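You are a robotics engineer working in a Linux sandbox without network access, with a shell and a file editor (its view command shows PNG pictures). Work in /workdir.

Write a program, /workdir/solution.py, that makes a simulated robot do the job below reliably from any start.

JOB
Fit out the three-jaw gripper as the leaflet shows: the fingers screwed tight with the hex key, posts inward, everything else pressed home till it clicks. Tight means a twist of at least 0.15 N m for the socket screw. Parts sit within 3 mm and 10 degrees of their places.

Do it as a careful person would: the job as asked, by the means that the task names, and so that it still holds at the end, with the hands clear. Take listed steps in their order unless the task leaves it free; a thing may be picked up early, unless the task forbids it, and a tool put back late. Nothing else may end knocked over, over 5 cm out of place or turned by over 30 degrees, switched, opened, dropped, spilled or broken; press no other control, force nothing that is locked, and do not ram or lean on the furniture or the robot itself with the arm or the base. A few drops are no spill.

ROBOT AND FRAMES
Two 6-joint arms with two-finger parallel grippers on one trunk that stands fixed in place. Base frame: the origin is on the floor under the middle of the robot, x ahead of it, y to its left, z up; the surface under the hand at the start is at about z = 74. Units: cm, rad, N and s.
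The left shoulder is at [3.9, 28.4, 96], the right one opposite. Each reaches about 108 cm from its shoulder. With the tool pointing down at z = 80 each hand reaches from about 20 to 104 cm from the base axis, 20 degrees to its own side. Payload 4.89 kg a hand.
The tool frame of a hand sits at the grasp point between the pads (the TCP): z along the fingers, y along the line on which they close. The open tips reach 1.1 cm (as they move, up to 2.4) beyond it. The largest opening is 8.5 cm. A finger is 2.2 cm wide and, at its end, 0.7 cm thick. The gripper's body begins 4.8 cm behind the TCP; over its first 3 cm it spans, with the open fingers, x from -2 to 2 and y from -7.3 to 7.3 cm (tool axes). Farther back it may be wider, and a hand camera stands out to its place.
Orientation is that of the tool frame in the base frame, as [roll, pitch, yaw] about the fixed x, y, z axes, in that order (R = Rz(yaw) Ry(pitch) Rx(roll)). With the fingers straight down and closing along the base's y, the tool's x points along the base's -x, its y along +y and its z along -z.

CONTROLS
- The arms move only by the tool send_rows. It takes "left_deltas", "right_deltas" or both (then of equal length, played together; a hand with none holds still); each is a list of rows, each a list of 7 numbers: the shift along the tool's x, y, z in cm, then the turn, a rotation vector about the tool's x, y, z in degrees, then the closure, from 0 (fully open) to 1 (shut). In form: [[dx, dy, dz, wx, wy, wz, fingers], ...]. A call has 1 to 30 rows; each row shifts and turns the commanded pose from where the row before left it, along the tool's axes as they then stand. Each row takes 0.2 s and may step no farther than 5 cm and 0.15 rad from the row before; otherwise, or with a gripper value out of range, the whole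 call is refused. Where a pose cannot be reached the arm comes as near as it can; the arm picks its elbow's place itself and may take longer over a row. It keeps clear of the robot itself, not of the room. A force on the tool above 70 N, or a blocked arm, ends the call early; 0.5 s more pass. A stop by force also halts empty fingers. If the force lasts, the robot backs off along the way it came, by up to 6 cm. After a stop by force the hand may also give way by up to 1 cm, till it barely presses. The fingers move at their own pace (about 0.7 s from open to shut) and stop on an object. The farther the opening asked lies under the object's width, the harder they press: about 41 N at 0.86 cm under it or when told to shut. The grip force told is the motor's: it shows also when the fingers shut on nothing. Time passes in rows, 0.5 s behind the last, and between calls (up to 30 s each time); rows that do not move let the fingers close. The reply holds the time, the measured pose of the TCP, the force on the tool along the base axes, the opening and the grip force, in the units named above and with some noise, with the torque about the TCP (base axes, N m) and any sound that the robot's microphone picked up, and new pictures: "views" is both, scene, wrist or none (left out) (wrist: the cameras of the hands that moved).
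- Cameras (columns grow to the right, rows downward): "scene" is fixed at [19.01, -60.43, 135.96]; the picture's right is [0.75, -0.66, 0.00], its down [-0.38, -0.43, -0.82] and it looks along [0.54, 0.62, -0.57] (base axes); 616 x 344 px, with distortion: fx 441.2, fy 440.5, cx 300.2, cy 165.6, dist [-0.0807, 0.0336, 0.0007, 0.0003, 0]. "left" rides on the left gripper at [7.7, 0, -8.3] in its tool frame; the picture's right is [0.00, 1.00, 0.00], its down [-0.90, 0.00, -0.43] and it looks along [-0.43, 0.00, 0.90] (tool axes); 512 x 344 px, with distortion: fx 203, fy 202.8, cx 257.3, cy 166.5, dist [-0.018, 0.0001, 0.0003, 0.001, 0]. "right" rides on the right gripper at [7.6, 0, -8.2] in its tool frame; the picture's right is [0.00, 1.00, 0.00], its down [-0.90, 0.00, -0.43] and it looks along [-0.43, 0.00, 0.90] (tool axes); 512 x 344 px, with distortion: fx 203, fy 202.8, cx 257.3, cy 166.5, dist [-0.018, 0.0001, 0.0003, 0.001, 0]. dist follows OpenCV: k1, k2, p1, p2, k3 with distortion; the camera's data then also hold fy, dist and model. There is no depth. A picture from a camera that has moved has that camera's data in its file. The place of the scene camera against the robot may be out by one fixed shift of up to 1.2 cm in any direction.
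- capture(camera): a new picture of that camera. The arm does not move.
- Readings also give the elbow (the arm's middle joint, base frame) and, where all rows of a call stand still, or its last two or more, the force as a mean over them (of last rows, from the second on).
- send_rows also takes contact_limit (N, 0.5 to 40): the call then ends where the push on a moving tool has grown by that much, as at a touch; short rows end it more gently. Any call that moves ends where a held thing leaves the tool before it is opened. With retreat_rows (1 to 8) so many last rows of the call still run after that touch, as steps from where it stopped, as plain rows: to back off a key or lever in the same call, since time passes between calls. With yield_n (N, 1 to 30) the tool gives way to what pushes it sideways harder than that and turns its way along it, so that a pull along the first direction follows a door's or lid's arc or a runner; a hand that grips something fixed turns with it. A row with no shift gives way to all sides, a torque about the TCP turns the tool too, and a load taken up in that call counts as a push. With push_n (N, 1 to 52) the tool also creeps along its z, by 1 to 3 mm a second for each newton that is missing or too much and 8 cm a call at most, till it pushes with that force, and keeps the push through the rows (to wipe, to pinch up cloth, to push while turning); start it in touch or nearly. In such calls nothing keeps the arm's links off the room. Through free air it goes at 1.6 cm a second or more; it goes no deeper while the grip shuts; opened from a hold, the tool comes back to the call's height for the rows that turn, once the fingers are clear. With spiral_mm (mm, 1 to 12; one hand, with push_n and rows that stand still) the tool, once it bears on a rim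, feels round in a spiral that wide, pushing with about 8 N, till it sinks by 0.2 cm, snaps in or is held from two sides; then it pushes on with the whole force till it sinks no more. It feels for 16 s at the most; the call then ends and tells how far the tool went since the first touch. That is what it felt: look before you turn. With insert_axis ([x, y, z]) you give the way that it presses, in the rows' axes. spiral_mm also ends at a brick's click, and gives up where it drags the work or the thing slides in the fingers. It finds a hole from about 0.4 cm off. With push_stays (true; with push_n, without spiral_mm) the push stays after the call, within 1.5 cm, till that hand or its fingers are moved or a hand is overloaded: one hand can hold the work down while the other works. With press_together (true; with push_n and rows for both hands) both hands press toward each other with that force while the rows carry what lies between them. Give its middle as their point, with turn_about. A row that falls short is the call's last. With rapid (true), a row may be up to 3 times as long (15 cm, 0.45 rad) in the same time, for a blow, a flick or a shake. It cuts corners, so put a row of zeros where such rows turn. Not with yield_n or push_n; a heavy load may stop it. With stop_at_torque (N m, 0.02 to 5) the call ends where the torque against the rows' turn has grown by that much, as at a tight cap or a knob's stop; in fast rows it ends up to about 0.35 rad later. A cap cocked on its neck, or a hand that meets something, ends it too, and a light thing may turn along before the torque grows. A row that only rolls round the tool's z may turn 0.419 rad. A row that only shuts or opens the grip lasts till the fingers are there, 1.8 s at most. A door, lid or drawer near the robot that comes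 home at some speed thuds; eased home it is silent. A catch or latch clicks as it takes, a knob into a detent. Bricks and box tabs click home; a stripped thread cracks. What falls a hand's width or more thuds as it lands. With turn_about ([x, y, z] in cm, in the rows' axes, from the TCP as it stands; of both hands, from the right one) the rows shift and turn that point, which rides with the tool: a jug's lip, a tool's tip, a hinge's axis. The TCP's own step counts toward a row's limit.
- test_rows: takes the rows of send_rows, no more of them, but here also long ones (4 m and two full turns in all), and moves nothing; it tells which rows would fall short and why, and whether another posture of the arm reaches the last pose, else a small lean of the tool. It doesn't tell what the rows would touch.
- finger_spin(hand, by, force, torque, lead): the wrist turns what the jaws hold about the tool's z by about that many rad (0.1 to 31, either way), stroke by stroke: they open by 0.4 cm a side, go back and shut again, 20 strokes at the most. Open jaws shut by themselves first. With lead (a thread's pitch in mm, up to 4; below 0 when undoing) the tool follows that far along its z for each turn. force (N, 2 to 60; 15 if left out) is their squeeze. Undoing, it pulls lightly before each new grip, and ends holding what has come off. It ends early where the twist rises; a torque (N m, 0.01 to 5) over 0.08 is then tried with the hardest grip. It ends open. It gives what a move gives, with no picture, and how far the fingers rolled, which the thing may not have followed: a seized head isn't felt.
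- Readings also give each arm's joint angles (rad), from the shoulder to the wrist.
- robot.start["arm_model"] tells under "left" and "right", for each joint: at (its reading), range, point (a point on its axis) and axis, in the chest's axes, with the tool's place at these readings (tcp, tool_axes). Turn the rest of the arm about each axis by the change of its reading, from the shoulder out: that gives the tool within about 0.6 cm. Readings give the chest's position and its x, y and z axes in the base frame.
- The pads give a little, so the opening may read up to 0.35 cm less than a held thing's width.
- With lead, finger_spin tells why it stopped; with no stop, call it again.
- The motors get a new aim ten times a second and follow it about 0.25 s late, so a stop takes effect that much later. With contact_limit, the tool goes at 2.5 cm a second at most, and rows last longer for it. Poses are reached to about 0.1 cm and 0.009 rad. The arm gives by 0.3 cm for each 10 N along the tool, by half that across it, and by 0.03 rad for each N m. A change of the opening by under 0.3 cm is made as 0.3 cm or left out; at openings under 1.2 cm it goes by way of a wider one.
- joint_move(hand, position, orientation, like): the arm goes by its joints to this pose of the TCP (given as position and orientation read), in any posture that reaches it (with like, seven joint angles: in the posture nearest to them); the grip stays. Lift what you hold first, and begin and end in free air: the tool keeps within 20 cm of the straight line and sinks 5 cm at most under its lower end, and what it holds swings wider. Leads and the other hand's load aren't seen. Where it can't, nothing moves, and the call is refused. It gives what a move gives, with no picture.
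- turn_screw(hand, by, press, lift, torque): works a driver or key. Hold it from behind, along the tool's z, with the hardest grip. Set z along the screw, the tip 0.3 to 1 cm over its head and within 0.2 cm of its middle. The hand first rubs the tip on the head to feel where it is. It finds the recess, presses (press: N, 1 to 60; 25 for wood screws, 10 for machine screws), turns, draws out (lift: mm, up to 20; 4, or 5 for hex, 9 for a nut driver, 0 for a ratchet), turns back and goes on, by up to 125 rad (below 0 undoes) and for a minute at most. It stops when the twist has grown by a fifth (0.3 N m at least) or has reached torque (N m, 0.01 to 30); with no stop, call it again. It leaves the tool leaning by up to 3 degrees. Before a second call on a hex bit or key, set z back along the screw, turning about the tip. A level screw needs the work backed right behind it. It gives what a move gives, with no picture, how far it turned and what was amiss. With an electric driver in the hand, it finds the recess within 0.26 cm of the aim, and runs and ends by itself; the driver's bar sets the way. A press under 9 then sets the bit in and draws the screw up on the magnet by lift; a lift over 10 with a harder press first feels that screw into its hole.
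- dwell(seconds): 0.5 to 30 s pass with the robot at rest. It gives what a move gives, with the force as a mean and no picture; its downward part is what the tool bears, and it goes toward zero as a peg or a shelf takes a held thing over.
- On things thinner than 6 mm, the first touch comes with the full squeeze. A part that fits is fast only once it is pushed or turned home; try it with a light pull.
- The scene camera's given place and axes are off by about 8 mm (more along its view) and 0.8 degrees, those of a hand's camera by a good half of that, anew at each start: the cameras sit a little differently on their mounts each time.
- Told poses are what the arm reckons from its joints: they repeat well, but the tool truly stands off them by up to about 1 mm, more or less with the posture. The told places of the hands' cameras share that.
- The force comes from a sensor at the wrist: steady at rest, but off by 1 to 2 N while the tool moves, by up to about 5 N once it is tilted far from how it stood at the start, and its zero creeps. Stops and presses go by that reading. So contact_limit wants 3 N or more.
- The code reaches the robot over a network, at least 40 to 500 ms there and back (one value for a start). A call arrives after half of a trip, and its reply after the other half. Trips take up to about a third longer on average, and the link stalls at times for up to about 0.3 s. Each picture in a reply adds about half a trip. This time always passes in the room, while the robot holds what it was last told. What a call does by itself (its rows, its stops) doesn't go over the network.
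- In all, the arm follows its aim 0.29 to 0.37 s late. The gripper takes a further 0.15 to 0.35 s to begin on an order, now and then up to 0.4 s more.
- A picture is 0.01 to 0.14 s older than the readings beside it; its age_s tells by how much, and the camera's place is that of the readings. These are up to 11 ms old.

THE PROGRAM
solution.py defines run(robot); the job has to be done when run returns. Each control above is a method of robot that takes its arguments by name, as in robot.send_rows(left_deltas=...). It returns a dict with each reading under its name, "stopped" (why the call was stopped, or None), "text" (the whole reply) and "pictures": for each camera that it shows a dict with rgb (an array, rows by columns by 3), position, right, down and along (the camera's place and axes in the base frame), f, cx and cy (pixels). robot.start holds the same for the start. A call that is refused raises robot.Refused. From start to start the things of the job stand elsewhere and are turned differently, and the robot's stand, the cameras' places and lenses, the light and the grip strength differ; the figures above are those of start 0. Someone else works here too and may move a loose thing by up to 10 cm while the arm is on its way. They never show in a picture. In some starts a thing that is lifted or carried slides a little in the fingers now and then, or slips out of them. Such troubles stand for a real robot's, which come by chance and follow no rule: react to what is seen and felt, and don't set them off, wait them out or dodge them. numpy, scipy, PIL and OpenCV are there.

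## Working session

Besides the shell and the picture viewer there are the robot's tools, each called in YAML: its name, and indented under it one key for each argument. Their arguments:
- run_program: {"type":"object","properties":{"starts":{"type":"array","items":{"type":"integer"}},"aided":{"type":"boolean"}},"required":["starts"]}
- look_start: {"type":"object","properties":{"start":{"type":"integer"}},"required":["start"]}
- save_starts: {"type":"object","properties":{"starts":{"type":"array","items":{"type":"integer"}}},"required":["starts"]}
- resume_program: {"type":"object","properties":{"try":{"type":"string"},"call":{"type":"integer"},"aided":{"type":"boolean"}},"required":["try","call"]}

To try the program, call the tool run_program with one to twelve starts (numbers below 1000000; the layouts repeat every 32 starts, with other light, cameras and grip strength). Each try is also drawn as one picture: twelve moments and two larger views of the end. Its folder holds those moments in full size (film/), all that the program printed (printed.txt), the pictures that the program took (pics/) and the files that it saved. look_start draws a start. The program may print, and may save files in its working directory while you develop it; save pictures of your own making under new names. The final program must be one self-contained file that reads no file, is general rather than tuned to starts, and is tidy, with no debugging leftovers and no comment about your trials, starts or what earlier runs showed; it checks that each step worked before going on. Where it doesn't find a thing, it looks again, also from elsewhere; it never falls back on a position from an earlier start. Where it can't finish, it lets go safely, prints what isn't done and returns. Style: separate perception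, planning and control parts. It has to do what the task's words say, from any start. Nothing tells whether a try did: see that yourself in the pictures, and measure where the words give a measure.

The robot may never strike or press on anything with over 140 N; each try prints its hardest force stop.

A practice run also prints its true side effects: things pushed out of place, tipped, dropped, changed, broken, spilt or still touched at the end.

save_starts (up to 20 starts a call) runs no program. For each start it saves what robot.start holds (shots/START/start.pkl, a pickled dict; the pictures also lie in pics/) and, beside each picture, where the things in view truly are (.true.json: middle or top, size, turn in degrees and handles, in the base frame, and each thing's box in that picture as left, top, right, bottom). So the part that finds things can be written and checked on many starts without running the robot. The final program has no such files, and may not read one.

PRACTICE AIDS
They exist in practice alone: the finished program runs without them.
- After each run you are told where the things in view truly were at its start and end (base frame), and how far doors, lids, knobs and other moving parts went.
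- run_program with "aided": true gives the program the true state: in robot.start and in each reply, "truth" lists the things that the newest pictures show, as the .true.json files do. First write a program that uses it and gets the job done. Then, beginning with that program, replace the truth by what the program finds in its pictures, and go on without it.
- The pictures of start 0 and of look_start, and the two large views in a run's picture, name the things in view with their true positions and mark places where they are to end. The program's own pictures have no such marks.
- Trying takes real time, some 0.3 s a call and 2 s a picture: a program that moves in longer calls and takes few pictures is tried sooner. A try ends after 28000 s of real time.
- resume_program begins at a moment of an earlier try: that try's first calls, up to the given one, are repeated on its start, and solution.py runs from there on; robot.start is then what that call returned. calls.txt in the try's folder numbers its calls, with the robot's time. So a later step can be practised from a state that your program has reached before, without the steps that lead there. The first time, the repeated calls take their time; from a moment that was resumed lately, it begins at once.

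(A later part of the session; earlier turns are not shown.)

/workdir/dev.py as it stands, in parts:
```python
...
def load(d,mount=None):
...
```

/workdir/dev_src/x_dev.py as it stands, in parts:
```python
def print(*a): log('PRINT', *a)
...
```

run_program:
  starts: [186,192,193,195,197,200,201,202,203,206,210,212]

```text
start 186: the program ran to its end; ended at 1530 s after 623 calls; force stops 0; side effects: none; picture: runs/041_start186/film.png
truly, at the start (base frame, cm): gripper finger middle [52.7, -27.7, 76.3], turned 176.0 degrees; gripper finger middle [72.8, 1.6, 76.3], turned -95.0 degrees; gripper finger middle [42.3, -1.5, 76.3], turned -137.0 degrees; brass pusher middle [72.6, 24.4, 75.2], turned 44.0 degrees; blue air coupling middle [56.3, 8.9, 74.8], turned 153.0 degrees; red air coupling middle [59.8, 34.9, 74.8], turned -161.0 degrees; dowel pin middle [49.5, 9.2, 74.5], turned -100.0 degrees; dowel pin middle [71.7, 16.8, 74.5], turned 133.0 degrees; dowel pin middle [62.9, 8.0, 74.5], turned -21.0 degrees; socket screw middle [42.4, 12.1, 74.5], turned 151.0 degrees; socket screw middle [81.7, 27.6, 74.5], turned 134.0 degrees; socket screw middle [46.7, 32.2, 74.5], turned 133.0 degrees; orange finger pad middle [65.6, -21.5, 74.9], turned -104.0 degrees; orange finger pad middle [62.5, -17.3, 74.9], turned 149.0 degrees; orange finger pad middle [79.5, -31.6, 74.9], turned -2.0 degrees; screw holder middle [64.0, 18.5, 74.8], turned -90.0 degrees
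truly, at the end (base frame, cm): gripper finger middle [60.2, 0.9, 83.7], turned 120.0 degrees; gripper finger middle [60.2, -6.9, 83.7], turned -120.0 degrees; gripper finger middle [66.9, -3.0, 83.7], turned 0.0 degrees; brass pusher middle [62.5, -3.0, 81.9], turned 120.0 degrees; blue air coupling middle [54.6, -0.6, 78.6], turned 75.0 degrees; red air coupling middle [54.6, -5.4, 78.6], turned 120.0 degrees; dowel pin middle [60.3, 0.9, 81.3], turned 123.0 degrees; socket screw middle [59.5, 2.3, 81.9], turned 49.0 degrees; socket screw middle [59.5, -8.3, 81.9], turned 110.0 degrees; socket screw middle [68.6, -3.0, 81.9], turned 65.0 degrees; orange finger pad middle [65.3, -3.0, 85.6], turned -93.0 degrees; orange finger pad middle [61.0, -0.5, 85.6], turned 162.0 degrees; orange finger pad middle [61.0, -5.6, 85.6], turned -12.0 degrees; screw holder middle [64.0, 18.5, 74.8], turned -90.0 degrees; tee-handle hex key middle [67.4, -42.0, 79.5], turned 4.0 degrees; coupling holder middle [53.0, 20.8, 74.6], turned -90.0 degrees
The gripper is fitted out.

start 192: the program ran to its end; ended at 1643 s after 630 calls; force stops 0; side effects: none; picture: runs/041_start192/film.png
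truly, at the start (base frame, cm): gripper finger middle [73.0, -39.4, 76.3], turned 14.0 degrees; gripper finger middle [73.0, -16.1, 76.3], turned -17.0 degrees; gripper finger middle [58.5, -26.1, 76.3], turned 130.0 degrees; brass pusher middle [66.4, -23.1, 75.2], turned -150.0 degrees; blue air coupling middle [84.1, 9.4, 74.8], turned -94.0 degrees; red air coupling middle [57.0, 10.0, 74.8], turned 86.0 degrees; dowel pin middle [64.7, 4.4, 75.3], turned -147.0 degrees; dowel pin middle [58.1, -2.7, 74.5], turned -54.0 degrees; dowel pin middle [83.5, 28.6, 74.5], turned -64.0 degrees; socket screw middle [78.3, 29.7, 74.5], turned 176.0 degrees; socket screw middle [82.6, 19.6, 74.5], turned 158.0 degrees; socket screw middle [56.8, -11.7, 74.5], turned -162.0 degrees; orange finger pad middle [69.7, 7.3, 74.9], turned 59.0 degrees; orange finger pad middle [68.6, -34.6, 74.9], turned 163.0 degrees; orange finger pad middle [81.2, -14.3, 74.9], turned -61.0 degrees; tee-handle hex key middle [75.4, -26.2, 79.5], turned -25.0 degrees
truly, at the end (base frame, cm): gripper finger middle [70.2, 0.9, 83.7], turned 120.0 degrees; gripper finger middle [77.0, -3.0, 83.7], turned 0.0 degrees; gripper finger middle [70.2, -6.8, 83.7], turned -120.0 degrees; brass pusher middle [72.5, -3.0, 81.9], turned -118.0 degrees; blue air coupling middle [64.6, -0.6, 78.6], turned 76.0 degrees; red air coupling middle [64.6, -5.4, 78.6], turned 106.0 degrees; dowel pin middle [77.0, -3.0, 81.3], turned 134.0 degrees; dowel pin middle [70.3, 0.9, 81.3], turned 24.0 degrees; socket screw middle [69.5, -8.3, 81.9], turned 137.0 degrees; socket screw middle [69.4, 2.3, 81.9], turned 27.0 degrees; socket screw middle [78.6, -3.0, 81.9], turned -123.0 degrees; orange finger pad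 middle [71.0, -0.5, 85.6], turned 111.0 degrees; orange finger pad middle [71.0, -5.5, 85.6], turned -170.0 degrees; orange finger pad middle [75.4, -3.0, 85.6], turned -51.0 degrees; tee-handle hex key middle [75.3, -26.1, 79.5], turned -25.0 degrees; coupling holder middle [63.0, 20.8, 74.6], turned -90.0 degrees
The gripper is fitted out.

start 193: the program ran to its end; ended at 1755 s after 655 calls; force stops 0; side effects: none; picture: runs/041_start193/film.png
truly, at the start (base frame, cm): gripper finger middle [63.8, -19.3, 76.3], turned -88.0 degrees; gripper finger middle [41.1, -13.4, 76.3], turned 75.0 degrees; gripper finger middle [49.4, -18.2, 76.3], turned -36.0 degrees; brass pusher middle [65.1, 35.0, 75.2], turned 171.0 degrees; blue air coupling middle [58.0, 7.9, 74.8], turned -128.0 degrees; red air coupling middle [45.7, 22.9, 74.8], turned -22.0 degrees; dowel pin middle [68.2, 9.3, 74.5], turned -159.0 degrees; dowel pin middle [72.3, -12.2, 74.5], turned 40.0 degrees; dowel pin middle [51.3, 8.8, 74.5], turned 153.0 degrees; socket screw middle [42.1, -4.7, 74.5], turned 126.0 degrees; socket screw middle [71.1, 22.2, 74.5], turned 141.0 degrees; socket screw middle [50.2, 30.6, 74.5], turned 110.0 degrees; orange finger pad middle [63.1, 8.9, 74.9], turned 130.0 degrees; orange finger pad middle [51.1, -27.3, 74.9], turned 112.0 degrees; orange finger pad middle [71.6, -28.8, 74.9], turned 113.0 degrees; tee-handle hex key middle [55.0, -37.5, 79.5], turned 35.0 degrees
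truly, at the end (base frame, cm): gripper finger middle [67.0, -3.0, 83.7], turned 0.0 degrees; gripper finger middle [60.2, -6.9, 83.7], turned -121.0 degrees; gripper finger middle [60.3, 0.9, 83.7], turned 120.0 degrees; brass pusher middle [62.5, -3.0, 81.9], turned 110.0 degrees; blue air coupling middle [54.6, -0.6, 78.6], turned 72.0 degrees; red air coupling middle [54.6, -5.4, 78.6], turned 102.0 degrees; dowel pin middle [67.0, -3.0, 81.4], turned -147.0 degrees; dowel pin middle [60.3, -6.9, 81.3], turned -122.0 degrees; dowel pin middle [60.3, 0.9, 81.3], turned 127.0 degrees; socket screw middle [68.6, -3.0, 81.9], turned -100.0 degrees; socket screw middle [59.5, -8.3, 81.9], turned 107.0 degrees; socket screw middle [59.5, 2.3, 81.9], turned 48.0 degrees; orange finger pad middle [65.4, -3.0, 85.6], turned 167.0 degrees; orange finger pad middle [61.1, -0.5, 85.6], turned 120.0 degrees; orange finger pad middle [61.1, -5.6, 85.6], turned 141.0 degrees; tee-handle hex key middle [55.0, -37.6, 79.5], turned 35.0 degrees
Trouble: a move was stopped (stopped in row 2 (right hand): the held thing left the tool; the commanded pose is now the measured one)
Trouble: a move was stopped (stopped in row 19 (right hand): the held thing left the tool; the commanded pose is now the measured one)
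Trouble: a hand has met something
The gripper is fitted out.

start 195: the program ran to its end; ended at 1973 s after 722 calls; force stops 0; side effects: none; picture: runs/041_start195/film.png
truly, at the start (base frame, cm): gripper finger middle [65.9, -11.6, 76.3], turned -114.0 degrees; gripper finger middle [41.8, 2.2, 76.3], turned 41.0 degrees; gripper finger middle [51.8, -10.2, 76.3], turned -29.0 degrees; brass pusher middle [51.2, -19.1, 75.2], turned 131.0 degrees; blue air coupling middle [68.0, 35.5, 74.8], turned 173.0 degrees; red air coupling middle [56.4, 34.5, 74.8], turned 26.0 degrees; dowel pin middle [34.9, 6.8, 74.5], turned -88.0 degrees; dowel pin middle [67.1, 27.5, 74.5], turned -50.0 degrees; dowel pin middle [63.0, 37.2, 74.5], turned -160.0 degrees; socket screw middle [36.8, 20.5, 74.5], turned 94.0 degrees; socket screw middle [43.2, 15.5, 74.5], turned 137.0 degrees; socket screw middle [40.2, 24.9, 74.5], turned -5.0 degrees; orange finger pad middle [68.3, 8.7, 74.9], turned -150.0 degrees; orange finger pad middle [37.7, 11.6, 74.9], turned 9.0 degrees; orange finger pad middle [40.3, -15.2, 74.9], turned 26.0 degrees; coupling holder middle [48.0, 25.8, 74.6], turned -90.0 degrees
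truly, at the end (base frame, cm): gripper finger middle [62.0, 2.0, 83.7], turned 0.0 degrees; gripper finger middle [55.3, 5.9, 83.7], turned 120.0 degrees; gripper finger middle [55.2, -1.9, 83.7], turned -120.0 degrees; brass pusher middle [57.5, 2.0, 81.9], turned -120.0 degrees; blue air coupling middle [49.6, 4.4, 78.6], turned 120.0 degrees; red air coupling middle [49.6, -0.4, 78.6], turned 121.0 degrees; dowel pin middle [55.3, -1.9, 81.3], turned 29.0 degrees; dowel pin middle [62.0, 2.0, 81.3], turned -39.0 degrees; socket screw middle [54.5, 7.3, 81.9], turned -163.0 degrees; socket screw middle [63.6, 2.0, 81.9], turned 97.0 degrees; socket screw middle [54.5, -3.3, 81.9], turned 137.0 degrees; orange finger pad middle [60.4, 2.0, 85.6], turned -170.0 degrees; orange finger pad middle [56.1, 4.5, 85.6], turned 16.0 degrees; orange finger pad middle [56.0, -0.5, 85.6], turned 44.0 degrees; coupling holder middle [48.0, 25.8, 74.6], turned -90.0 degrees; tee-handle hex key middle [54.5, -37.5, 79.5], turned 34.0 degrees
Trouble: a move was stopped (stopped in row 7 (left hand): the held thing left the tool; the commanded pose is now the measured one)
The gripper is fitted out.

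start 197: the program ran to its end; ended at 1418 s after 574 calls; force stops 0; side effects: none; picture: runs/041_start197/film.png
truly, at the start (base frame, cm): gripper finger middle [63.0, -32.2, 76.3], turned 31.0 degrees; gripper finger middle [49.6, -16.6, 76.3], turned 167.0 degrees; gripper finger middle [62.3, -8.2, 76.3], turned 104.0 degrees; brass pusher middle [44.6, 11.4, 75.2], turned -68.0 degrees; blue air coupling middle [55.5, 22.4, 74.8], turned 37.0 degrees; red air coupling middle [80.2, 37.7, 74.8], turned -65.0 degrees; dowel pin middle [70.9, 26.8, 74.5], turned 51.0 degrees; dowel pin middle [71.9, -10.0, 74.5], turned -173.0 degrees; socket screw middle [77.2, 31.1, 74.5], turned -126.0 degrees; socket screw middle [47.1, -6.5, 74.5], turned 157.0 degrees; socket screw middle [44.6, 4.7, 74.5], turned -93.0 degrees; orange finger pad middle [57.2, -8.8, 74.9], turned 139.0 degrees; orange finger pad middle [52.4, -9.9, 74.9], turned 14.0 degrees; orange finger pad middle [70.3, -6.2, 74.9], turned -125.0 degrees; tee-handle hex key middle [50.9, -29.9, 79.5], turned 28.0 degrees; screw holder middle [64.0, 28.5, 74.8], turned -90.0 degrees
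truly, at the end (base frame, cm): gripper finger middle [67.0, 7.0, 83.7], turned 0.0 degrees; gripper finger middle [60.2, 3.1, 83.7], turned -119.0 degrees; gripper finger middle [60.3, 10.9, 83.7], turned 120.0 degrees; brass pusher middle [62.5, 7.0, 81.9], turned 119.0 degrees; blue air coupling middle [54.6, 9.4, 78.6], turned 75.0 degrees; red air coupling middle [54.6, 4.6, 78.6], turned 135.0 degrees; dowel pin middle [60.2, 3.1, 81.4], turned 153.0 degrees; dowel pin middle [60.3, 10.9, 81.3], turned -28.0 degrees; socket screw middle [59.5, 1.7, 81.9], turned 112.0 degrees; socket screw middle [59.5, 12.3, 81.9], turned -145.0 degrees; socket screw middle [68.6, 7.0, 81.9], turned 76.0 degrees; orange finger pad middle [65.4, 7.0, 85.6], turned 145.0 degrees; orange finger pad middle [61.1, 9.5, 85.6], turned 19.0 degrees; orange finger pad middle [61.0, 4.5, 85.6], turned -112.0 degrees; tee-handle hex key middle [50.8, -30.0, 79.5], turned 28.0 degrees; screw holder middle [64.0, 28.5, 74.8], turned -90.0 degrees
The gripper is fitted out.

start 200: the program ran to its end; ended at 2059 s after 764 calls; force stops 0; side effects: none; picture: runs/041_start200/film.png
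truly, at the start (base frame, cm): gripper finger middle [53.6, -16.6, 76.3], turned -138.0 degrees; gripper finger middle [40.5, -35.4, 76.3], turned 15.0 degrees; gripper finger middle [44.5, -17.6, 76.3], turned 14.0 degrees; brass pusher middle [37.3, 27.4, 75.2], turned 175.0 degrees; blue air coupling middle [56.3, 32.4, 74.8], turned -98.0 degrees; red air coupling middle [42.3, -8.5, 74.8], turned -178.0 degrees; dowel pin middle [72.6, 25.6, 74.5], turned -150.0 degrees; dowel pin middle [61.7, -12.0, 74.9], turned -100.0 degrees; dowel pin middle [45.3, 4.1, 74.5], turned 176.0 degrees; socket screw middle [36.4, 7.2, 74.5], turned -138.0 degrees; socket screw middle [43.4, 15.0, 74.5], turned 51.0 degrees; socket screw middle [41.4, 3.9, 74.5], turned 108.0 degrees; orange finger pad middle [47.9, -24.7, 74.9], turned -142.0 degrees; orange finger pad middle [38.0, -4.9, 74.9], turned -101.0 degrees; orange finger pad middle [70.0, -28.2, 74.9], turned -47.0 degrees; tee-handle hex key middle [55.6, -25.1, 79.5], turned -2.0 degrees
truly, at the end (base frame, cm): gripper finger middle [55.3, 0.9, 83.7], turned 120.0 degrees; gripper finger middle [55.2, -7.0, 83.7], turned -120.0 degrees; gripper finger middle [62.0, -3.0, 83.7], turned 0.0 degrees; brass pusher middle [57.5, -3.0, 81.9], turned 121.0 degrees; blue air coupling middle [49.6, -0.6, 78.6], turned 90.0 degrees; red air coupling middle [49.6, -5.4, 78.6], turned -91.0 degrees; dowel pin middle [55.2, -6.9, 81.4], turned 4.0 degrees; dowel pin middle [55.3, 0.9, 81.3], turned 117.0 degrees; dowel pin middle [62.0, -3.0, 81.3], turned -49.0 degrees; socket screw middle [63.6, -3.0, 81.9], turned 69.0 degrees; socket screw middle [54.5, 2.3, 81.9], turned 179.0 degrees; socket screw middle [54.5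, -8.3, 81.9], turned 123.0 degrees; orange finger pad middle [56.0, -5.6, 85.6], turned -125.0 degrees; orange finger pad middle [60.4, -3.0, 85.6], turned -103.0 degrees; orange finger pad middle [56.1, -0.5, 85.6], turned -94.0 degrees; tee-handle hex key middle [55.5, -25.0, 79.5], turned -2.0 degrees
Trouble: the pin slipped from the fingers
The gripper is fitted out.

start 201: the program ran to its end; ended at 2052 s after 694 calls; force stops 0; side effects: none; picture: runs/041_start201/film.png
truly, at the start (base frame, cm): gripper finger middle [46.8, -29.1, 76.3], turned -93.0 degrees; gripper finger middle [56.6, -38.2, 76.3], turned 24.0 degrees; gripper finger middle [43.6, -22.0, 76.3], turned 160.0 degrees; brass pusher middle [32.6, -13.8, 75.2], turned 133.0 degrees; blue air coupling middle [39.8, -15.0, 74.8], turned 33.0 degrees; red air coupling middle [56.0, 15.9, 74.8], turned -97.0 degrees; dowel pin middle [30.4, 10.8, 74.5], turned 92.0 degrees; dowel pin middle [57.5, 32.9, 74.5], turned -9.0 degrees; dowel pin middle [48.7, -14.1, 74.5], turned 94.0 degrees; socket screw middle [62.1, 27.1, 74.5], turned 123.0 degrees; socket screw middle [53.7, -16.5, 74.5], turned 110.0 degrees; socket screw middle [38.6, -9.8, 75.3], turned 59.0 degrees; orange finger pad middle [31.1, -19.0, 74.9], turned 161.0 degrees; orange finger pad middle [57.2, -10.6, 74.9], turned -104.0 degrees; orange finger pad middle [46.8, -15.8, 74.9], turned 13.0 degrees; tee-handle hex key middle [38.5, -37.7, 79.5], turned -4.0 degrees
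truly, at the end (base frame, cm): gripper finger middle [45.3, 0.9, 83.7], turned 118.0 degrees; gripper finger middle [52.0, -3.0, 83.7], turned 0.0 degrees; gripper finger middle [45.2, -6.9, 83.7], turned -120.0 degrees; brass pusher middle [47.5, -3.0, 81.9], turned -121.0 degrees; blue air coupling middle [39.6, -0.6, 78.6], turned -132.0 degrees; red air coupling middle [39.6, -5.4, 78.6], turned 103.0 degrees; dowel pin middle [52.0, -3.0, 81.4], turned -21.0 degrees; dowel pin middle [45.3, -6.9, 81.3], turned 82.0 degrees; socket screw middle [44.5, 2.3, 81.9], turned 165.0 degrees; socket screw middle [53.6, -3.0, 81.9], turned -105.0 degrees; socket screw middle [44.5, -8.3, 81.9], turned 165.0 degrees; orange finger pad middle [46.0, -5.5, 85.6], turned 165.0 degrees; orange finger pad middle [50.4, -3.0, 85.6], turned 153.0 degrees; orange finger pad middle [46.0, -0.5, 85.6], turned 29.0 degrees; tee-handle hex key middle [38.4, -37.7, 79.5], turned -4.0 degrees; screw holder middle [49.0, 18.5, 74.8], turned -90.0 degrees
Trouble: a move was stopped (stopped in row 9 (right hand): the held thing left the tool; the commanded pose is now the measured one)
Trouble: a move was stopped (stopped in row 9 (right hand): the held thing left the tool; the commanded pose is now the measured one)
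The gripper is fitted out.

start 202: the program ran to its end; ended at 1970 s after 751 calls; force stops 0; side effects: none; picture: runs/041_start202/film.png
truly, at the start (base frame, cm): gripper finger middle [55.4, -21.2, 76.3], turned 151.0 degrees; gripper finger middle [67.0, -28.4, 76.3], turned 73.0 degrees; gripper finger middle [35.5, -18.8, 76.3], turned 123.0 degrees; brass pusher middle [32.0, 34.8, 75.2], turned -125.0 degrees; blue air coupling middle [37.6, 7.5, 74.8], turned 177.0 degrees; red air coupling middle [46.4, 39.3, 74.8], turned 99.0 degrees; dowel pin middle [37.1, 34.9, 74.5], turned -82.0 degrees; dowel pin middle [68.3, 31.8, 74.5], turned 68.0 degrees; dowel pin middle [34.6, 1.1, 74.5], turned -26.0 degrees; socket screw middle [56.0, 10.7, 74.9], turned 38.0 degrees; socket screw middle [31.0, 11.4, 74.5], turned -151.0 degrees; socket screw middle [51.6, 14.1, 74.5], turned -72.0 degrees; orange finger pad middle [41.9, -12.7, 74.9], turned 7.0 degrees; orange finger pad middle [34.6, -11.9, 74.9], turned -53.0 degrees; orange finger pad middle [67.2, -36.8, 74.9], turned 176.0 degrees; tee-handle hex key middle [49.4, -30.5, 79.5], turned -4.0 degrees
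truly, at the end (base frame, cm): gripper finger middle [50.3, 5.9, 83.7], turned 120.0 degrees; gripper finger middle [57.0, 2.0, 83.7], turned 0.0 degrees; gripper finger middle [50.2, -1.9, 83.7], turned -120.0 degrees; brass pusher middle [52.5, 2.0, 81.9], turned 106.0 degrees; blue air coupling middle [44.6, 4.4, 78.6], turned 75.0 degrees; red air coupling middle [44.6, -0.4, 78.6], turned 120.0 degrees; dowel pin middle [50.3, 5.9, 81.3], turned 51.0 degrees; dowel pin middle [57.0, 2.0, 81.4], turned 121.0 degrees; dowel pin middle [50.3, -1.9, 81.3], turned -5.0 degrees; socket screw middle [49.5, 7.3, 81.9], turned -134.0 degrees; socket screw middle [58.6, 2.0, 81.9], turned 106.0 degrees; socket screw middle [49.5, -3.3, 81.9], turned 103.0 degrees; orange finger pad middle [55.4, 2.0, 85.6], turned 14.0 degrees; orange finger pad middle [51.1, 4.5, 85.6], turned -48.0 degrees; orange finger pad middle [51.0, -0.5, 85.6], turned -142.0 degrees; tee-handle hex key middle [49.4, -30.0, 79.5], turned 176.0 degrees
Trouble: a move was stopped (stopped in row 14 (right hand): the held thing left the tool; the commanded pose is now the measured one)
Trouble: a move was stopped (stopped in row 17 (right hand): the held thing left the tool; the commanded pose is now the measured one)
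Trouble: the fingers did not close on the pad
The gripper is fitted out.

start 203: the program ran to its end; ended at 1728 s after 657 calls; force stops 1, the hardest at 70 N; side effects: none; picture: runs/041_start203/film.png
truly, at the start (base frame, cm): gripper finger middle [49.3, -15.8, 76.3], turned -126.0 degrees; gripper finger middle [41.4, -26.2, 76.3], turned -121.0 degrees; gripper finger middle [34.0, -26.6, 76.3], turned -154.0 degrees; brass pusher middle [47.9, 33.8, 75.2], turned -79.0 degrees; blue air coupling middle [33.5, -6.1, 74.8], turned 21.0 degrees; red air coupling middle [29.0, 9.2, 74.8], turned -110.0 degrees; dowel pin middle [36.6, 35.5, 74.5], turned -42.0 degrees; dowel pin middle [56.1, 13.6, 74.5], turned -23.0 degrees; dowel pin middle [37.3, -18.6, 74.5], turned 130.0 degrees; socket screw middle [60.8, -4.9, 74.5], turned 32.0 degrees; socket screw middle [38.3, 29.6, 74.5], turned 56.0 degrees; socket screw middle [25.7, -2.1, 74.5], turned -156.0 degrees; orange finger pad middle [55.5, -21.4, 74.9], turned 26.0 degrees; orange finger pad middle [59.9, 5.3, 74.9], turned 24.0 degrees; orange finger pad middle [26.4, -11.7, 74.9], turned -95.0 degrees; gripper leaflet middle [73.9, -3.1, 87.3], turned -87.0 degrees
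truly, at the end (base frame, cm): gripper finger middle [45.3, -6.9, 83.7], turned -120.0 degrees; gripper finger middle [45.3, 0.9, 83.7], turned 120.0 degrees; gripper finger middle [52.0, -3.0, 83.7], turned 0.0 degrees; brass pusher middle [47.5, -3.0, 81.9], turned 121.0 degrees; blue air coupling middle [39.6, -0.6, 78.6], turned -135.0 degrees; red air coupling middle [39.6, -5.4, 78.6], turned 121.0 degrees; dowel pin middle [45.3, 0.9, 81.3], turned 27.0 degrees; dowel pin middle [52.0, -3.0, 81.4], turned -54.0 degrees; socket screw middle [44.5, -8.3, 81.9], turned 138.0 degrees; socket screw middle [44.5, 2.3, 81.9], turned -169.0 degrees; socket screw middle [53.6, -3.0, 81.9], turned -102.0 degrees; orange finger pad middle [46.1, -0.5, 85.6], turned 46.0 degrees; orange finger pad middle [50.4, -3.0, 85.6], turned 14.0 degrees; orange finger pad middle [46.1, -5.6, 85.6], turned -90.0 degrees; gripper leaflet middle [73.9, -3.1, 87.3], turned -87.0 degrees; stores carton middle [79.9, -34.8, 78.4], turned -95.0 degrees
Trouble: a move was stopped (stopped in row 9 (right hand): the held thing left the tool; the commanded pose is now the measured one)
The gripper is fitted out.

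start 206: the program ran to its end; ended at 1774 s after 688 calls; force stops 0; side effects: none; picture: runs/041_start206/film.png
truly, at the start (base frame, cm): gripper finger middle [54.2, -30.5, 76.3], turned 79.0 degrees; gripper finger middle [48.2, -28.1, 76.3], turned -101.0 degrees; gripper finger middle [52.2, -17.9, 76.3], turned -162.0 degrees; brass pusher middle [59.9, -16.6, 75.2], turned 35.0 degrees; blue air coupling middle [66.5, 3.3, 74.8], turned 54.0 degrees; red air coupling middle [48.4, 9.3, 74.8], turned -34.0 degrees; dowel pin middle [67.2, 14.7, 74.5], turned -104.0 degrees; dowel pin middle [41.2, 3.8, 74.5], turned -21.0 degrees; dowel pin middle [64.4, 8.2, 74.5], turned -152.0 degrees; socket screw middle [46.6, 28.6, 74.5], turned -179.0 degrees; socket screw middle [68.9, -1.3, 74.5], turned 109.0 degrees; socket screw middle [40.1, -20.0, 74.5], turned -140.0 degrees; orange finger pad middle [68.3, -13.9, 74.9], turned 95.0 degrees; orange finger pad middle [52.7, -22.8, 74.9], turned 63.0 degrees; orange finger pad middle [76.4, -28.0, 74.9], turned -153.0 degrees; screw holder middle [59.0, 18.5, 74.8], turned -90.0 degrees
truly, at the end (base frame, cm): gripper finger middle [55.3, -6.9, 83.7], turned -120.0 degrees; gripper finger middle [62.0, -3.0, 83.7], turned 0.0 degrees; gripper finger middle [55.2, 0.9, 83.7], turned 120.0 degrees; brass pusher middle [57.5, -3.0, 81.9], turned -121.0 degrees; blue air coupling middle [49.6, -0.6, 78.6], turned 76.0 degrees; red air coupling middle [49.6, -5.4, 78.6], turned 122.0 degrees; dowel pin middle [55.2, 0.9, 81.4], turned -24.0 degrees; dowel pin middle [55.2, -6.9, 81.3], turned 49.0 degrees; socket screw middle [54.5, 2.3, 81.9], turned 164.0 degrees; socket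 screw middle [54.5, -8.3, 81.9], turned 82.0 degrees; socket screw middle [63.6, -3.0, 81.9], turned -103.0 degrees; orange finger pad middle [60.4, -3.0, 85.6], turned 106.0 degrees; orange finger pad middle [56.0, -0.5, 85.6], turned 76.0 degrees; orange finger pad middle [56.1, -5.5, 85.6], turned -179.0 degrees; screw holder middle [59.0, 18.5, 74.8], turned -90.0 degrees; coupling holder middle [48.0, 20.8, 74.6], turned -90.0 degrees
Trouble: a move was stopped (stopped in row 18 (left hand): the held thing left the tool; the commanded pose is now the measured one)
The gripper is fitted out.

start 210: the program ran to its end; ended at 1596 s after 627 calls; force stops 0; side effects: none; picture: runs/041_start210/film.png
truly, at the start (base frame, cm): gripper finger middle [79.9, -0.9, 76.3], turned 24.0 degrees; gripper finger middle [84.8, -18.2, 76.3], turned -47.0 degrees; gripper finger middle [72.2, -2.1, 76.3], turned 161.0 degrees; brass pusher middle [86.9, 11.2, 75.2], turned -32.0 degrees; blue air coupling middle [90.6, 38.9, 74.8], turned -152.0 degrees; red air coupling middle [68.4, 50.2, 74.8], turned 49.0 degrees; dowel pin middle [61.5, 3.0, 74.5], turned 68.0 degrees; dowel pin middle [86.0, 24.2, 74.5], turned 98.0 degrees; dowel pin middle [70.8, 23.0, 74.5], turned -54.0 degrees; socket screw middle [84.7, 18.0, 75.1], turned 77.0 degrees; socket screw middle [88.7, 17.4, 74.5], turned 158.0 degrees; socket screw middle [57.5, 28.4, 74.5], turned -154.0 degrees; orange finger pad middle [57.7, -15.2, 74.9], turned 108.0 degrees; orange finger pad middle [63.6, 9.1, 74.9], turned -180.0 degrees; orange finger pad middle [71.9, -9.8, 74.9], turned -28.0 degrees; tee-handle hex key middle [62.6, -22.2, 79.5], turned -4.0 degrees
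truly, at the end (base frame, cm): gripper finger middle [82.0, 12.0, 83.7], turned 0.0 degrees; gripper finger middle [75.2, 8.1, 83.7], turned -119.0 degrees; gripper finger middle [75.3, 15.9, 83.7], turned 120.0 degrees; brass pusher middle [77.5, 12.0, 81.9], turned -118.0 degrees; blue air coupling middle [69.6, 14.4, 78.6], turned 78.0 degrees; red air coupling middle [69.6, 9.6, 78.6], turned 124.0 degrees; dowel pin middle [75.2, 8.1, 81.3], turned 7.0 degrees; socket screw middle [83.6, 12.0, 81.9], turned 169.0 degrees; socket screw middle [74.5, 6.7, 81.9], turned 137.0 degrees; socket screw middle [74.5, 17.3, 81.9], turned -161.0 degrees; orange finger pad middle [76.0, 9.5, 85.6], turned 159.0 degrees; orange finger pad middle [76.1, 14.5, 85.6], turned -174.0 degrees; orange finger pad middle [80.4, 12.0, 85.6], turned -7.0 degrees; tee-handle hex key middle [62.7, -22.3, 79.5], turned -3.0 degrees; coupling holder middle [68.0, 35.8, 74.6], turned -90.0 degrees; key holder middle [62.6, -22.2, 76.2], turned -94.0 degrees
Trouble: the screw slid down in the fingers
Trouble: the fingers did not close on the pin
The gripper is fitted out.

start 212: the program ran to its end; ended at 1707 s after 634 calls; force stops 0; side effects: none; picture: runs/041_start212/film.png
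truly, at the start (base frame, cm): gripper finger middle [37.1, -1.4, 76.3], turned -101.0 degrees; gripper finger middle [54.0, -25.7, 76.3], turned 171.0 degrees; gripper finger middle [60.8, -10.8, 76.3], turned 103.0 degrees; brass pusher middle [45.5, -13.1, 75.2], turned 14.0 degrees; blue air coupling middle [45.5, 17.9, 74.8], turned -170.0 degrees; red air coupling middle [58.4, 34.1, 74.8], turned 95.0 degrees; dowel pin middle [53.8, -6.6, 75.0], turned -127.0 degrees; dowel pin middle [52.4, 34.4, 74.5], turned -118.0 degrees; dowel pin middle [32.1, 15.8, 74.5], turned 51.0 degrees; socket screw middle [37.2, 30.3, 74.5], turned -96.0 degrees; socket screw middle [35.7, 11.0, 74.5], turned 64.0 degrees; socket screw middle [61.9, -0.4, 74.5], turned -1.0 degrees; orange finger pad middle [46.4, -20.3, 74.9], turned 58.0 degrees; orange finger pad middle [40.8, -11.9, 74.9], turned 148.0 degrees; orange finger pad middle [35.6, -12.1, 74.9], turned 163.0 degrees; tee-handle hex key middle [50.5, -38.2, 79.5], turned -26.0 degrees
truly, at the end (base frame, cm): gripper finger middle [50.3, -1.9, 83.7], turned -120.0 degrees; gripper finger middle [50.3, 5.9, 83.7], turned 120.0 degrees; gripper finger middle [57.0, 2.0, 83.7], turned 0.0 degrees; brass pusher middle [52.5, 2.0, 81.9], turned -120.0 degrees; blue air coupling middle [44.6, 4.4, 78.6], turned 77.0 degrees; red air coupling middle [44.6, -0.4, 78.6], turned 127.0 degrees; dowel pin middle [50.3, -1.9, 81.3], turned -116.0 degrees; dowel pin middle [57.0, 2.0, 81.3], turned -17.0 degrees; dowel pin middle [50.3, 5.9, 81.3], turned 117.0 degrees; socket screw middle [49.5, -3.3, 81.9], turned 105.0 degrees; socket screw middle [49.5, 7.3, 81.9], turned -174.0 degrees; socket screw middle [58.6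, 2.0, 81.9], turned 137.0 degrees; orange finger pad middle [51.1, 4.5, 85.6], turned 85.0 degrees; orange finger pad middle [55.4, 2.0, 85.6], turned 154.0 degrees; orange finger pad middle [51.1, -0.5, 85.6], turned 166.0 degrees; tee-handle hex key middle [50.4, -38.2, 79.5], turned -24.0 degrees
Trouble: the fingers did not close on the pin
The gripper is fitted out.
```

View /workdir/runs/041_start203/film.png

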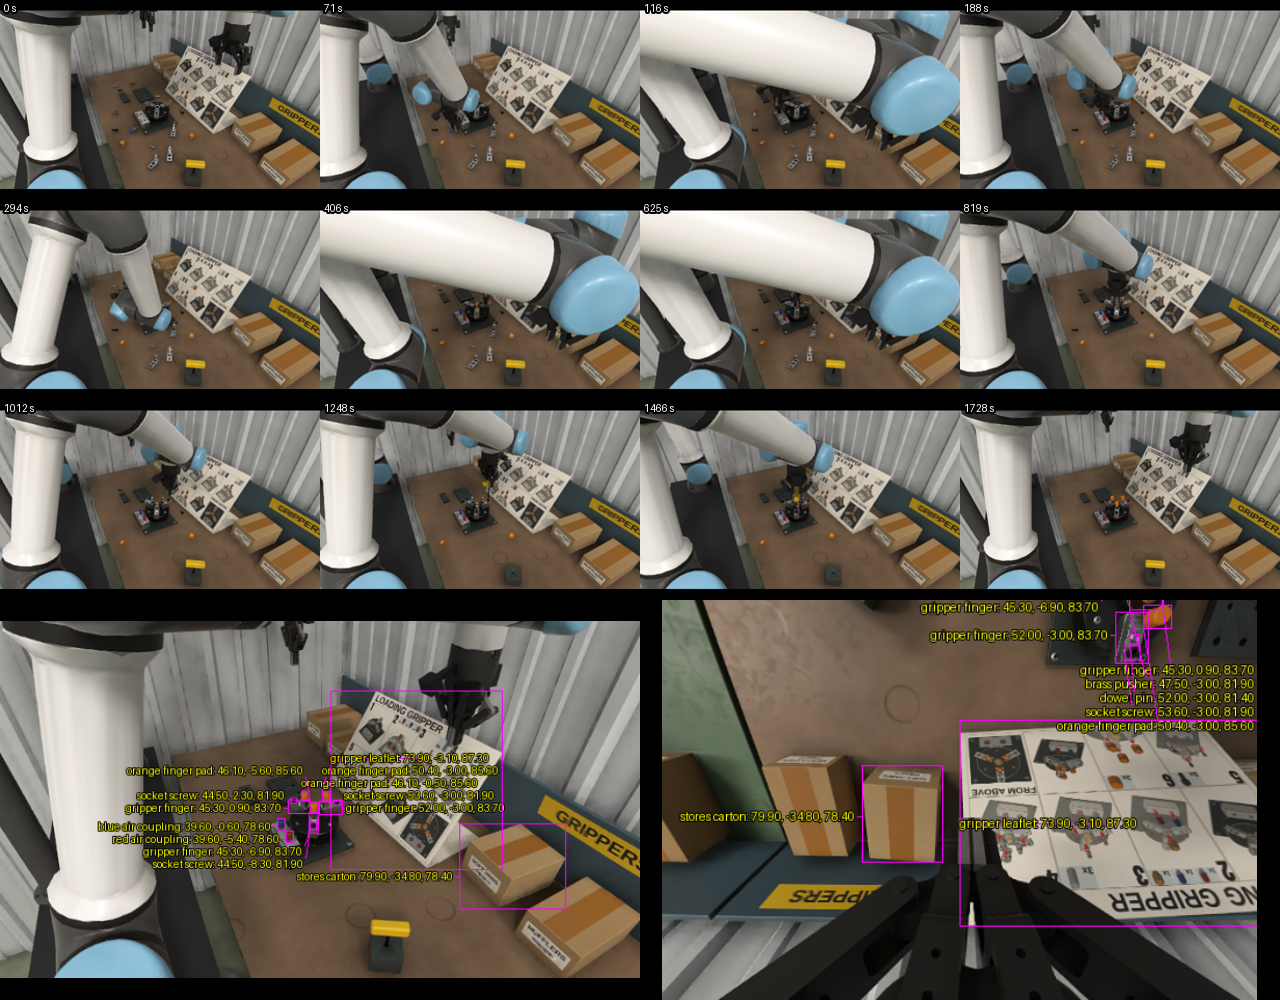

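View /workdir/runs/041_start206/film.png

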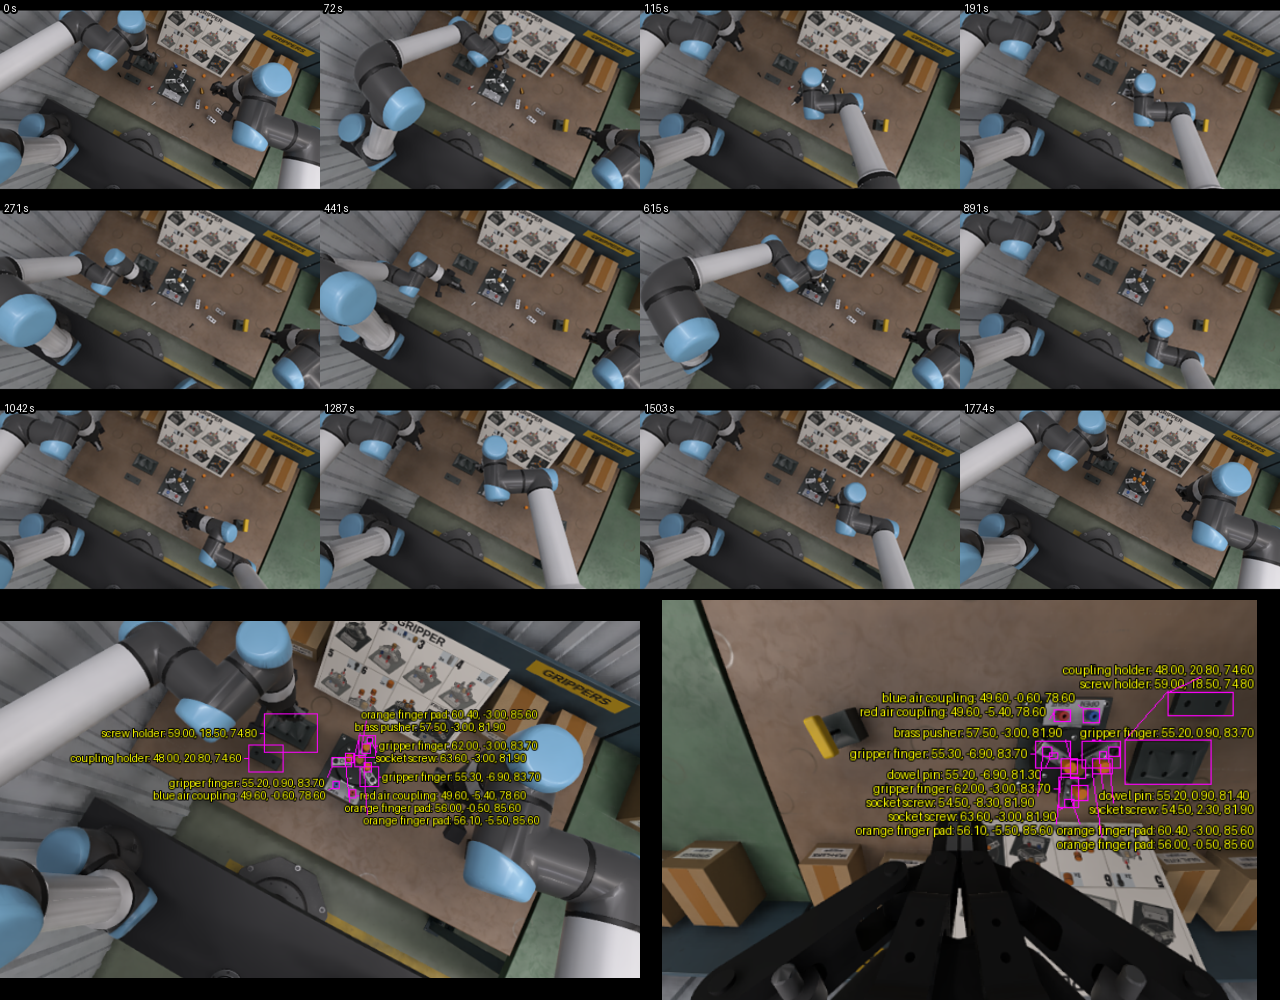

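```bash
cd /workdir && ls runs/041_start203 runs/041_start203/film | head -40; head -30 runs/041_start203/calls.txt | cut -c1-200; grep -n -i -E "force|stop" runs/041_start203/calls.txt | head; ls runs/041_start203/pics | tail -8; cat t_mos.py
```

```text
runs/041_start203:
calls.txt
film
film.png
pics
printed.txt
solution.py

runs/041_start203/film:
00_0s.png
01_71s.png
02_116s.png
03_188s.png
04_294s.png
05_406s.png
06_625s.png
07_819s.png
08_1012s.png
09_1248s.png
10_1466s.png
11_1728s.png
1 3.5 s send_rows
2 6.1 s send_rows
3 9.0 s send_rows
4 11.6 s send_rows
5 15.1 s send_rows
6 19.4 s send_rows
7 21.7 s send_rows
8 24.1 s send_rows
9 26.4 s send_rows
10 33.7 s send_rows
11 37.8 s send_rows
12 40.2 s send_rows
13 42.5 s send_rows
14 44.9 s send_rows
15 65.9 s send_rows
16 67.5 s send_rows
17 71.4 s send_rows
18 72.8 s send_rows
19 74.3 s send_rows
20 79.7 s send_rows
21 81.0 s send_rows
22 85.8 s send_rows
23 88.2 s send_rows
24 89.7 s send_rows
25 91.2 s send_rows
26 96.4 s send_rows
27 99.5 s send_rows
28 101.4 s send_rows
29 103.7 s send_rows
30 115.6 s send_rows
649_right.json
649_right.png
669_left.json
669_left.png
687_right.json
687_right.png
703_right.json
703_right.png
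import sys,cv2,glob,json,numpy as np
d=sys.argv[1]; fs=[f for n in sys.argv[2:] for f in sorted(glob.glob(f'{d}/pics/{n}_*.png'))]
T=[]
for f in fs:
    im=cv2.resize(cv2.imread(f),(384,258)); j=json.load(open(f[:-4]+'.json'))
    cv2.putText(im,f.split('/')[-1][:-4]+' '+str(np.round(j['position']).astype(int).tolist()),(3,14),0,0.45,(0,255,255),1); T.append(im)
while len(T)%4: T.append(T[0]*0)
cv2.imwrite('o.png',np.vstack([np.hstack(T[i:i+4]) for i in range(0,len(T),4)]))
```

```bash
cd /workdir && for s in 193 202; do python3 - $s <<'E'
import sys,glob,json,numpy as np
d=f'runs/041_start{sys.argv[1]}'
o=[]
for f in sorted(glob.glob(d+'/pics/*.json')):
    j=json.load(open(f)); n=f.split('/')[-1][:-5]
    o.append(n[:5]+str(np.round(j['position']).astype(int).tolist()).replace(' ',''))
print(' '.join(o)); print()
E
done
```

```text
000_l[62,28,110] 000_r[45,-19,111] 000_s[18,-67,137] 001_l[42,31,104] 001_r[42,-37,105] 002_l[60,31,103] 002_r[60,-37,103] 004_l[60,11,103] 004_r[60,-17,103] 005_l[42,11,104] 005_r[42,-17,104] 008_l[62,-11,95] 010_l[55,-3,95] 011_l[62,5,95] 012_l[70,-3,95] 016_r[62,5,95] 017_r[55,-3,95] 019_r[62,-11,95] 020_r[70,-3,95] 023_l[55,1,93] 036_l[40,10,93] 070_l[39,25,93] 100_l[56,36,93] 127_l[60,6,93] 170_l[45,11,93] 198_l[45,12,93] 225_r[66,-18,93] 251_r[64,-27,93] 270_r[43,-14,93] 287_r[39,-21,93] 293_l[42,31,104] 293_r[42,-37,104] 295_l[60,31,103] 295_r[60,-37,103] 296_l[60,11,103] 296_r[60,-17,103] 297_l[42,11,105] 297_r[42,-17,104] 299_l[62,-11,99] 300_l[55,-3,99] 301_l[62,5,99] 302_l[70,-3,99] 306_r[39,-21,93] 361_r[39,-11,93] 386_l[46,25,93] 411_l[65,26,93] 422_l[37,10,93] 446_r[48,-42,100] 453_r[49,-18,95] 528_l[42,31,104] 528_r[42,-37,105] 529_l[60,31,103] 529_r[60,-37,103] 530_l[60,11,103] 530_r[60,-17,103] 531_l[42,11,104] 531_r[42,-17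,105] 534_l[62,-11,99] 535_l[55,-3,99] 536_l[62,5,99] 537_l[70,-3,99] 539_r[63,-33,93] 552_l[42,31,104] 552_r[42,-37,105] 553_l[60,31,103] 553_r[60,-37,103] 554_l[60,11,103] 554_r[60,-17,103] 555_l[42,11,105] 555_r[42,-17,105] 557_l[63,-11,99] 559_l[55,-3,99] 560_l[62,5,99] 561_l[70,-3,99] 562_l[51,-19,93] 575_r[49,-18,95] 592_r[49,-18,95] 621_r[49,-18,96] 640_r[54,-38,99] 645_r[49,-42,101] 665_l[60,16,93] 683_r[43,-29,93] 698_r[64,-27,93]

000_l[53,37,115] 000_r[46,-17,115] 000_s[5,-68,148] 001_l[33,36,104] 001_r[32,-32,105] 002_l[50,36,103] 002_r[50,-32,103] 004_l[50,16,103] 004_r[50,-12,103] 005_l[32,16,104] 005_r[32,-12,105] 008_l[53,-6,95] 010_l[45,2,95] 011_l[53,10,95] 012_l[60,2,95] 016_r[53,10,95] 017_r[45,2,95] 019_r[52,-6,95] 020_r[60,2,95] 023_l[53,20,92] 038_l[29,8,93] 068_l[47,33,93] 099_l[31,25,93] 127_l[66,23,93] 157_l[38,26,93] 199_r[42,-13,93] 224_l[29,4,93] 265_r[32,-11,93] 292_r[65,-36,93] 309_r[49,-17,93] 325_r[32,-12,93] 332_l[32,36,105] 332_r[32,-32,105] 333_l[50,36,103] 333_r[50,-32,103] 334_l[50,16,103] 334_r[50,-12,103] 335_l[32,16,104] 335_r[32,-12,104] 337_l[53,-6,99] 338_l[45,2,99] 339_l[52,10,99] 341_l[60,2,99] 343_r[37,-14,93] 354_l[32,36,104] 354_r[32,-32,105] 355_l[50,36,103] 355_r[50,-32,103] 356_l[50,16,103] 356_r[50,-12,103] 357_l[32,16,104] 357_r[32,-12,105] 359_l[52,-6,99] 360_l[45,2,99] 361_l[53,10,99] 362_l[60,2,99] 365_r[33,-23,88] 375_l[32,36,104] 375_r[32,-32,105] 376_l[50,36,103] 376_r[50,-32,103] 377_l[50,16,103] 377_r[50,-12,103] 378_l[32,16,105] 378_r[32,-12,105] 380_l[53,-6,99] 381_l[45,2,99] 382_l[53,10,99] 384_l[60,2,99] 386_r[44,-11,93] 441_l[23,16,93] 464_r[44,-7,93] 488_l[53,22,93] 498_l[31,1,93] 522_r[42,-30,100] 528_r[41,-14,94] 575_r[41,-14,96] 580_r[49,-31,100] 585_r[42,-30,101] 586_r[42,-30,100] 592_r[41,-14,95] 638_r[41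,-14,96] 648_l[32,36,105] 648_r[32,-32,105] 649_l[50,36,103] 649_r[50,-32,103] 650_l[50,16,103] 650_r[50,-12,103] 651_l[33,16,104] 651_r[32,-12,105] 653_l[53,-6,99] 654_l[45,2,99] 655_l[53,10,99] 656_l[60,2,99] 658_l[49,-22,93] 673_r[41,-14,95] 714_r[41,-14,96] 718_r[49,-31,100] 725_r[42,-29,101] 745_r[35,-17,93] 761_r[28,-16,93] 778_r[60,-36,93] 785_l[32,36,104] 785_r[32,-32,105] 786_l[50,36,103] 786_r[50,-32,103] 787_l[50,16,103] 787_r[50,-12,103] 788_l[32,16,104] 788_r[32,-12,105] 790_l[52,-6,99] 791_l[45,2,99] 792_l[52,10,99] 793_l[60,2,99] 795_r[63,-29,93]
```

View /workdir/runs/041_start193/film.png

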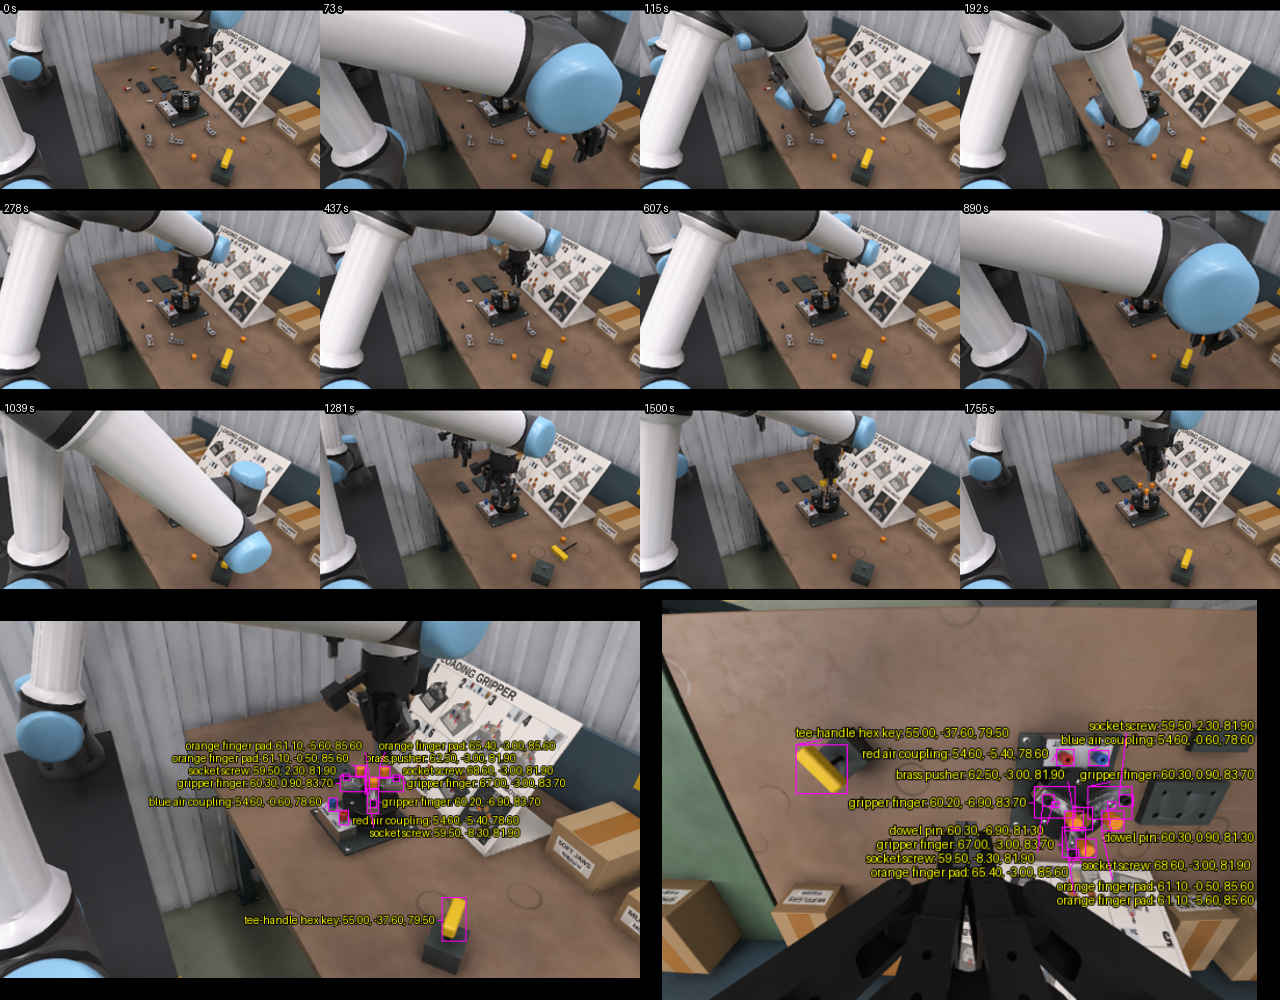

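```bash
cd /workdir && python3 t_mos.py runs/041_start193 453 529 535 539 553 554 562 575 && sed -n 425,530p runs/041_start193/calls.txt | awk '{printf "%s:%s ", $1,$2}'
```

```text
425:1127.1 426:1130.1 427:1136.2 428:1137.2 429:1141.0 430:1143.8 431:1149.8 432:1150.8 433:1154.6 434:1157.5 435:1159.7 436:1160.8 437:1162.0 438:1163.2 439:1164.5 440:1165.9 441:1167.1 442:1170.5 443:1172.1 444:1175.3 445:1181.3 446:1182.3 447:1186.1 448:1189.1 449:1195.1 450:1196.1 451:1199.9 452:1202.8 453:1208.8 454:1209.8 455:1213.6 456:1216.5 457:1222.5 458:1223.5 459:1227.3 460:1230.0 461:1236.0 462:1237.0 463:1240.8 464:1243.5 465:1249.5 466:1250.5 467:1254.3 468:1255.9 469:1262.7 470:1263.8 471:1268.8 472:1270.0 473:1272.6 474:1275.2 475:1277.9 476:1280.6 477:1283.3 478:1287.3 479:1289.6 480:1291.8 481:1294.1 482:1305.7 483:1310.1 484:1311.6 485:1315.4 486:1316.8 487:1318.0 488:1320.6 489:1322.0 490:1323.2 491:1324.8 492:1327.5 493:1328.5 494:1329.9 495:1331.5 496:1334.3 497:1337.0 498:1339.7 499:1342.4 500:1345.0 501:1349.0 502:1351.3 503:1353.5 504:1355.8 505:1369.2 506:1370.6 507:1374.4 508:1375.8 509:1377.0 510:1381.5 511:1386.3 512:1388.7 513:1390.0 514:1391.4 515:1397.2 516:1400.5 517:1403.2 518:1404.6 519:1409.8 520:1411.0 521:1416.8 522:1418.4 523:1422.3 524:1427.6 525:1428.8 526:1430.0 527:1431.2 528:1432.4 529:1433.5 530:1434.9 
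```

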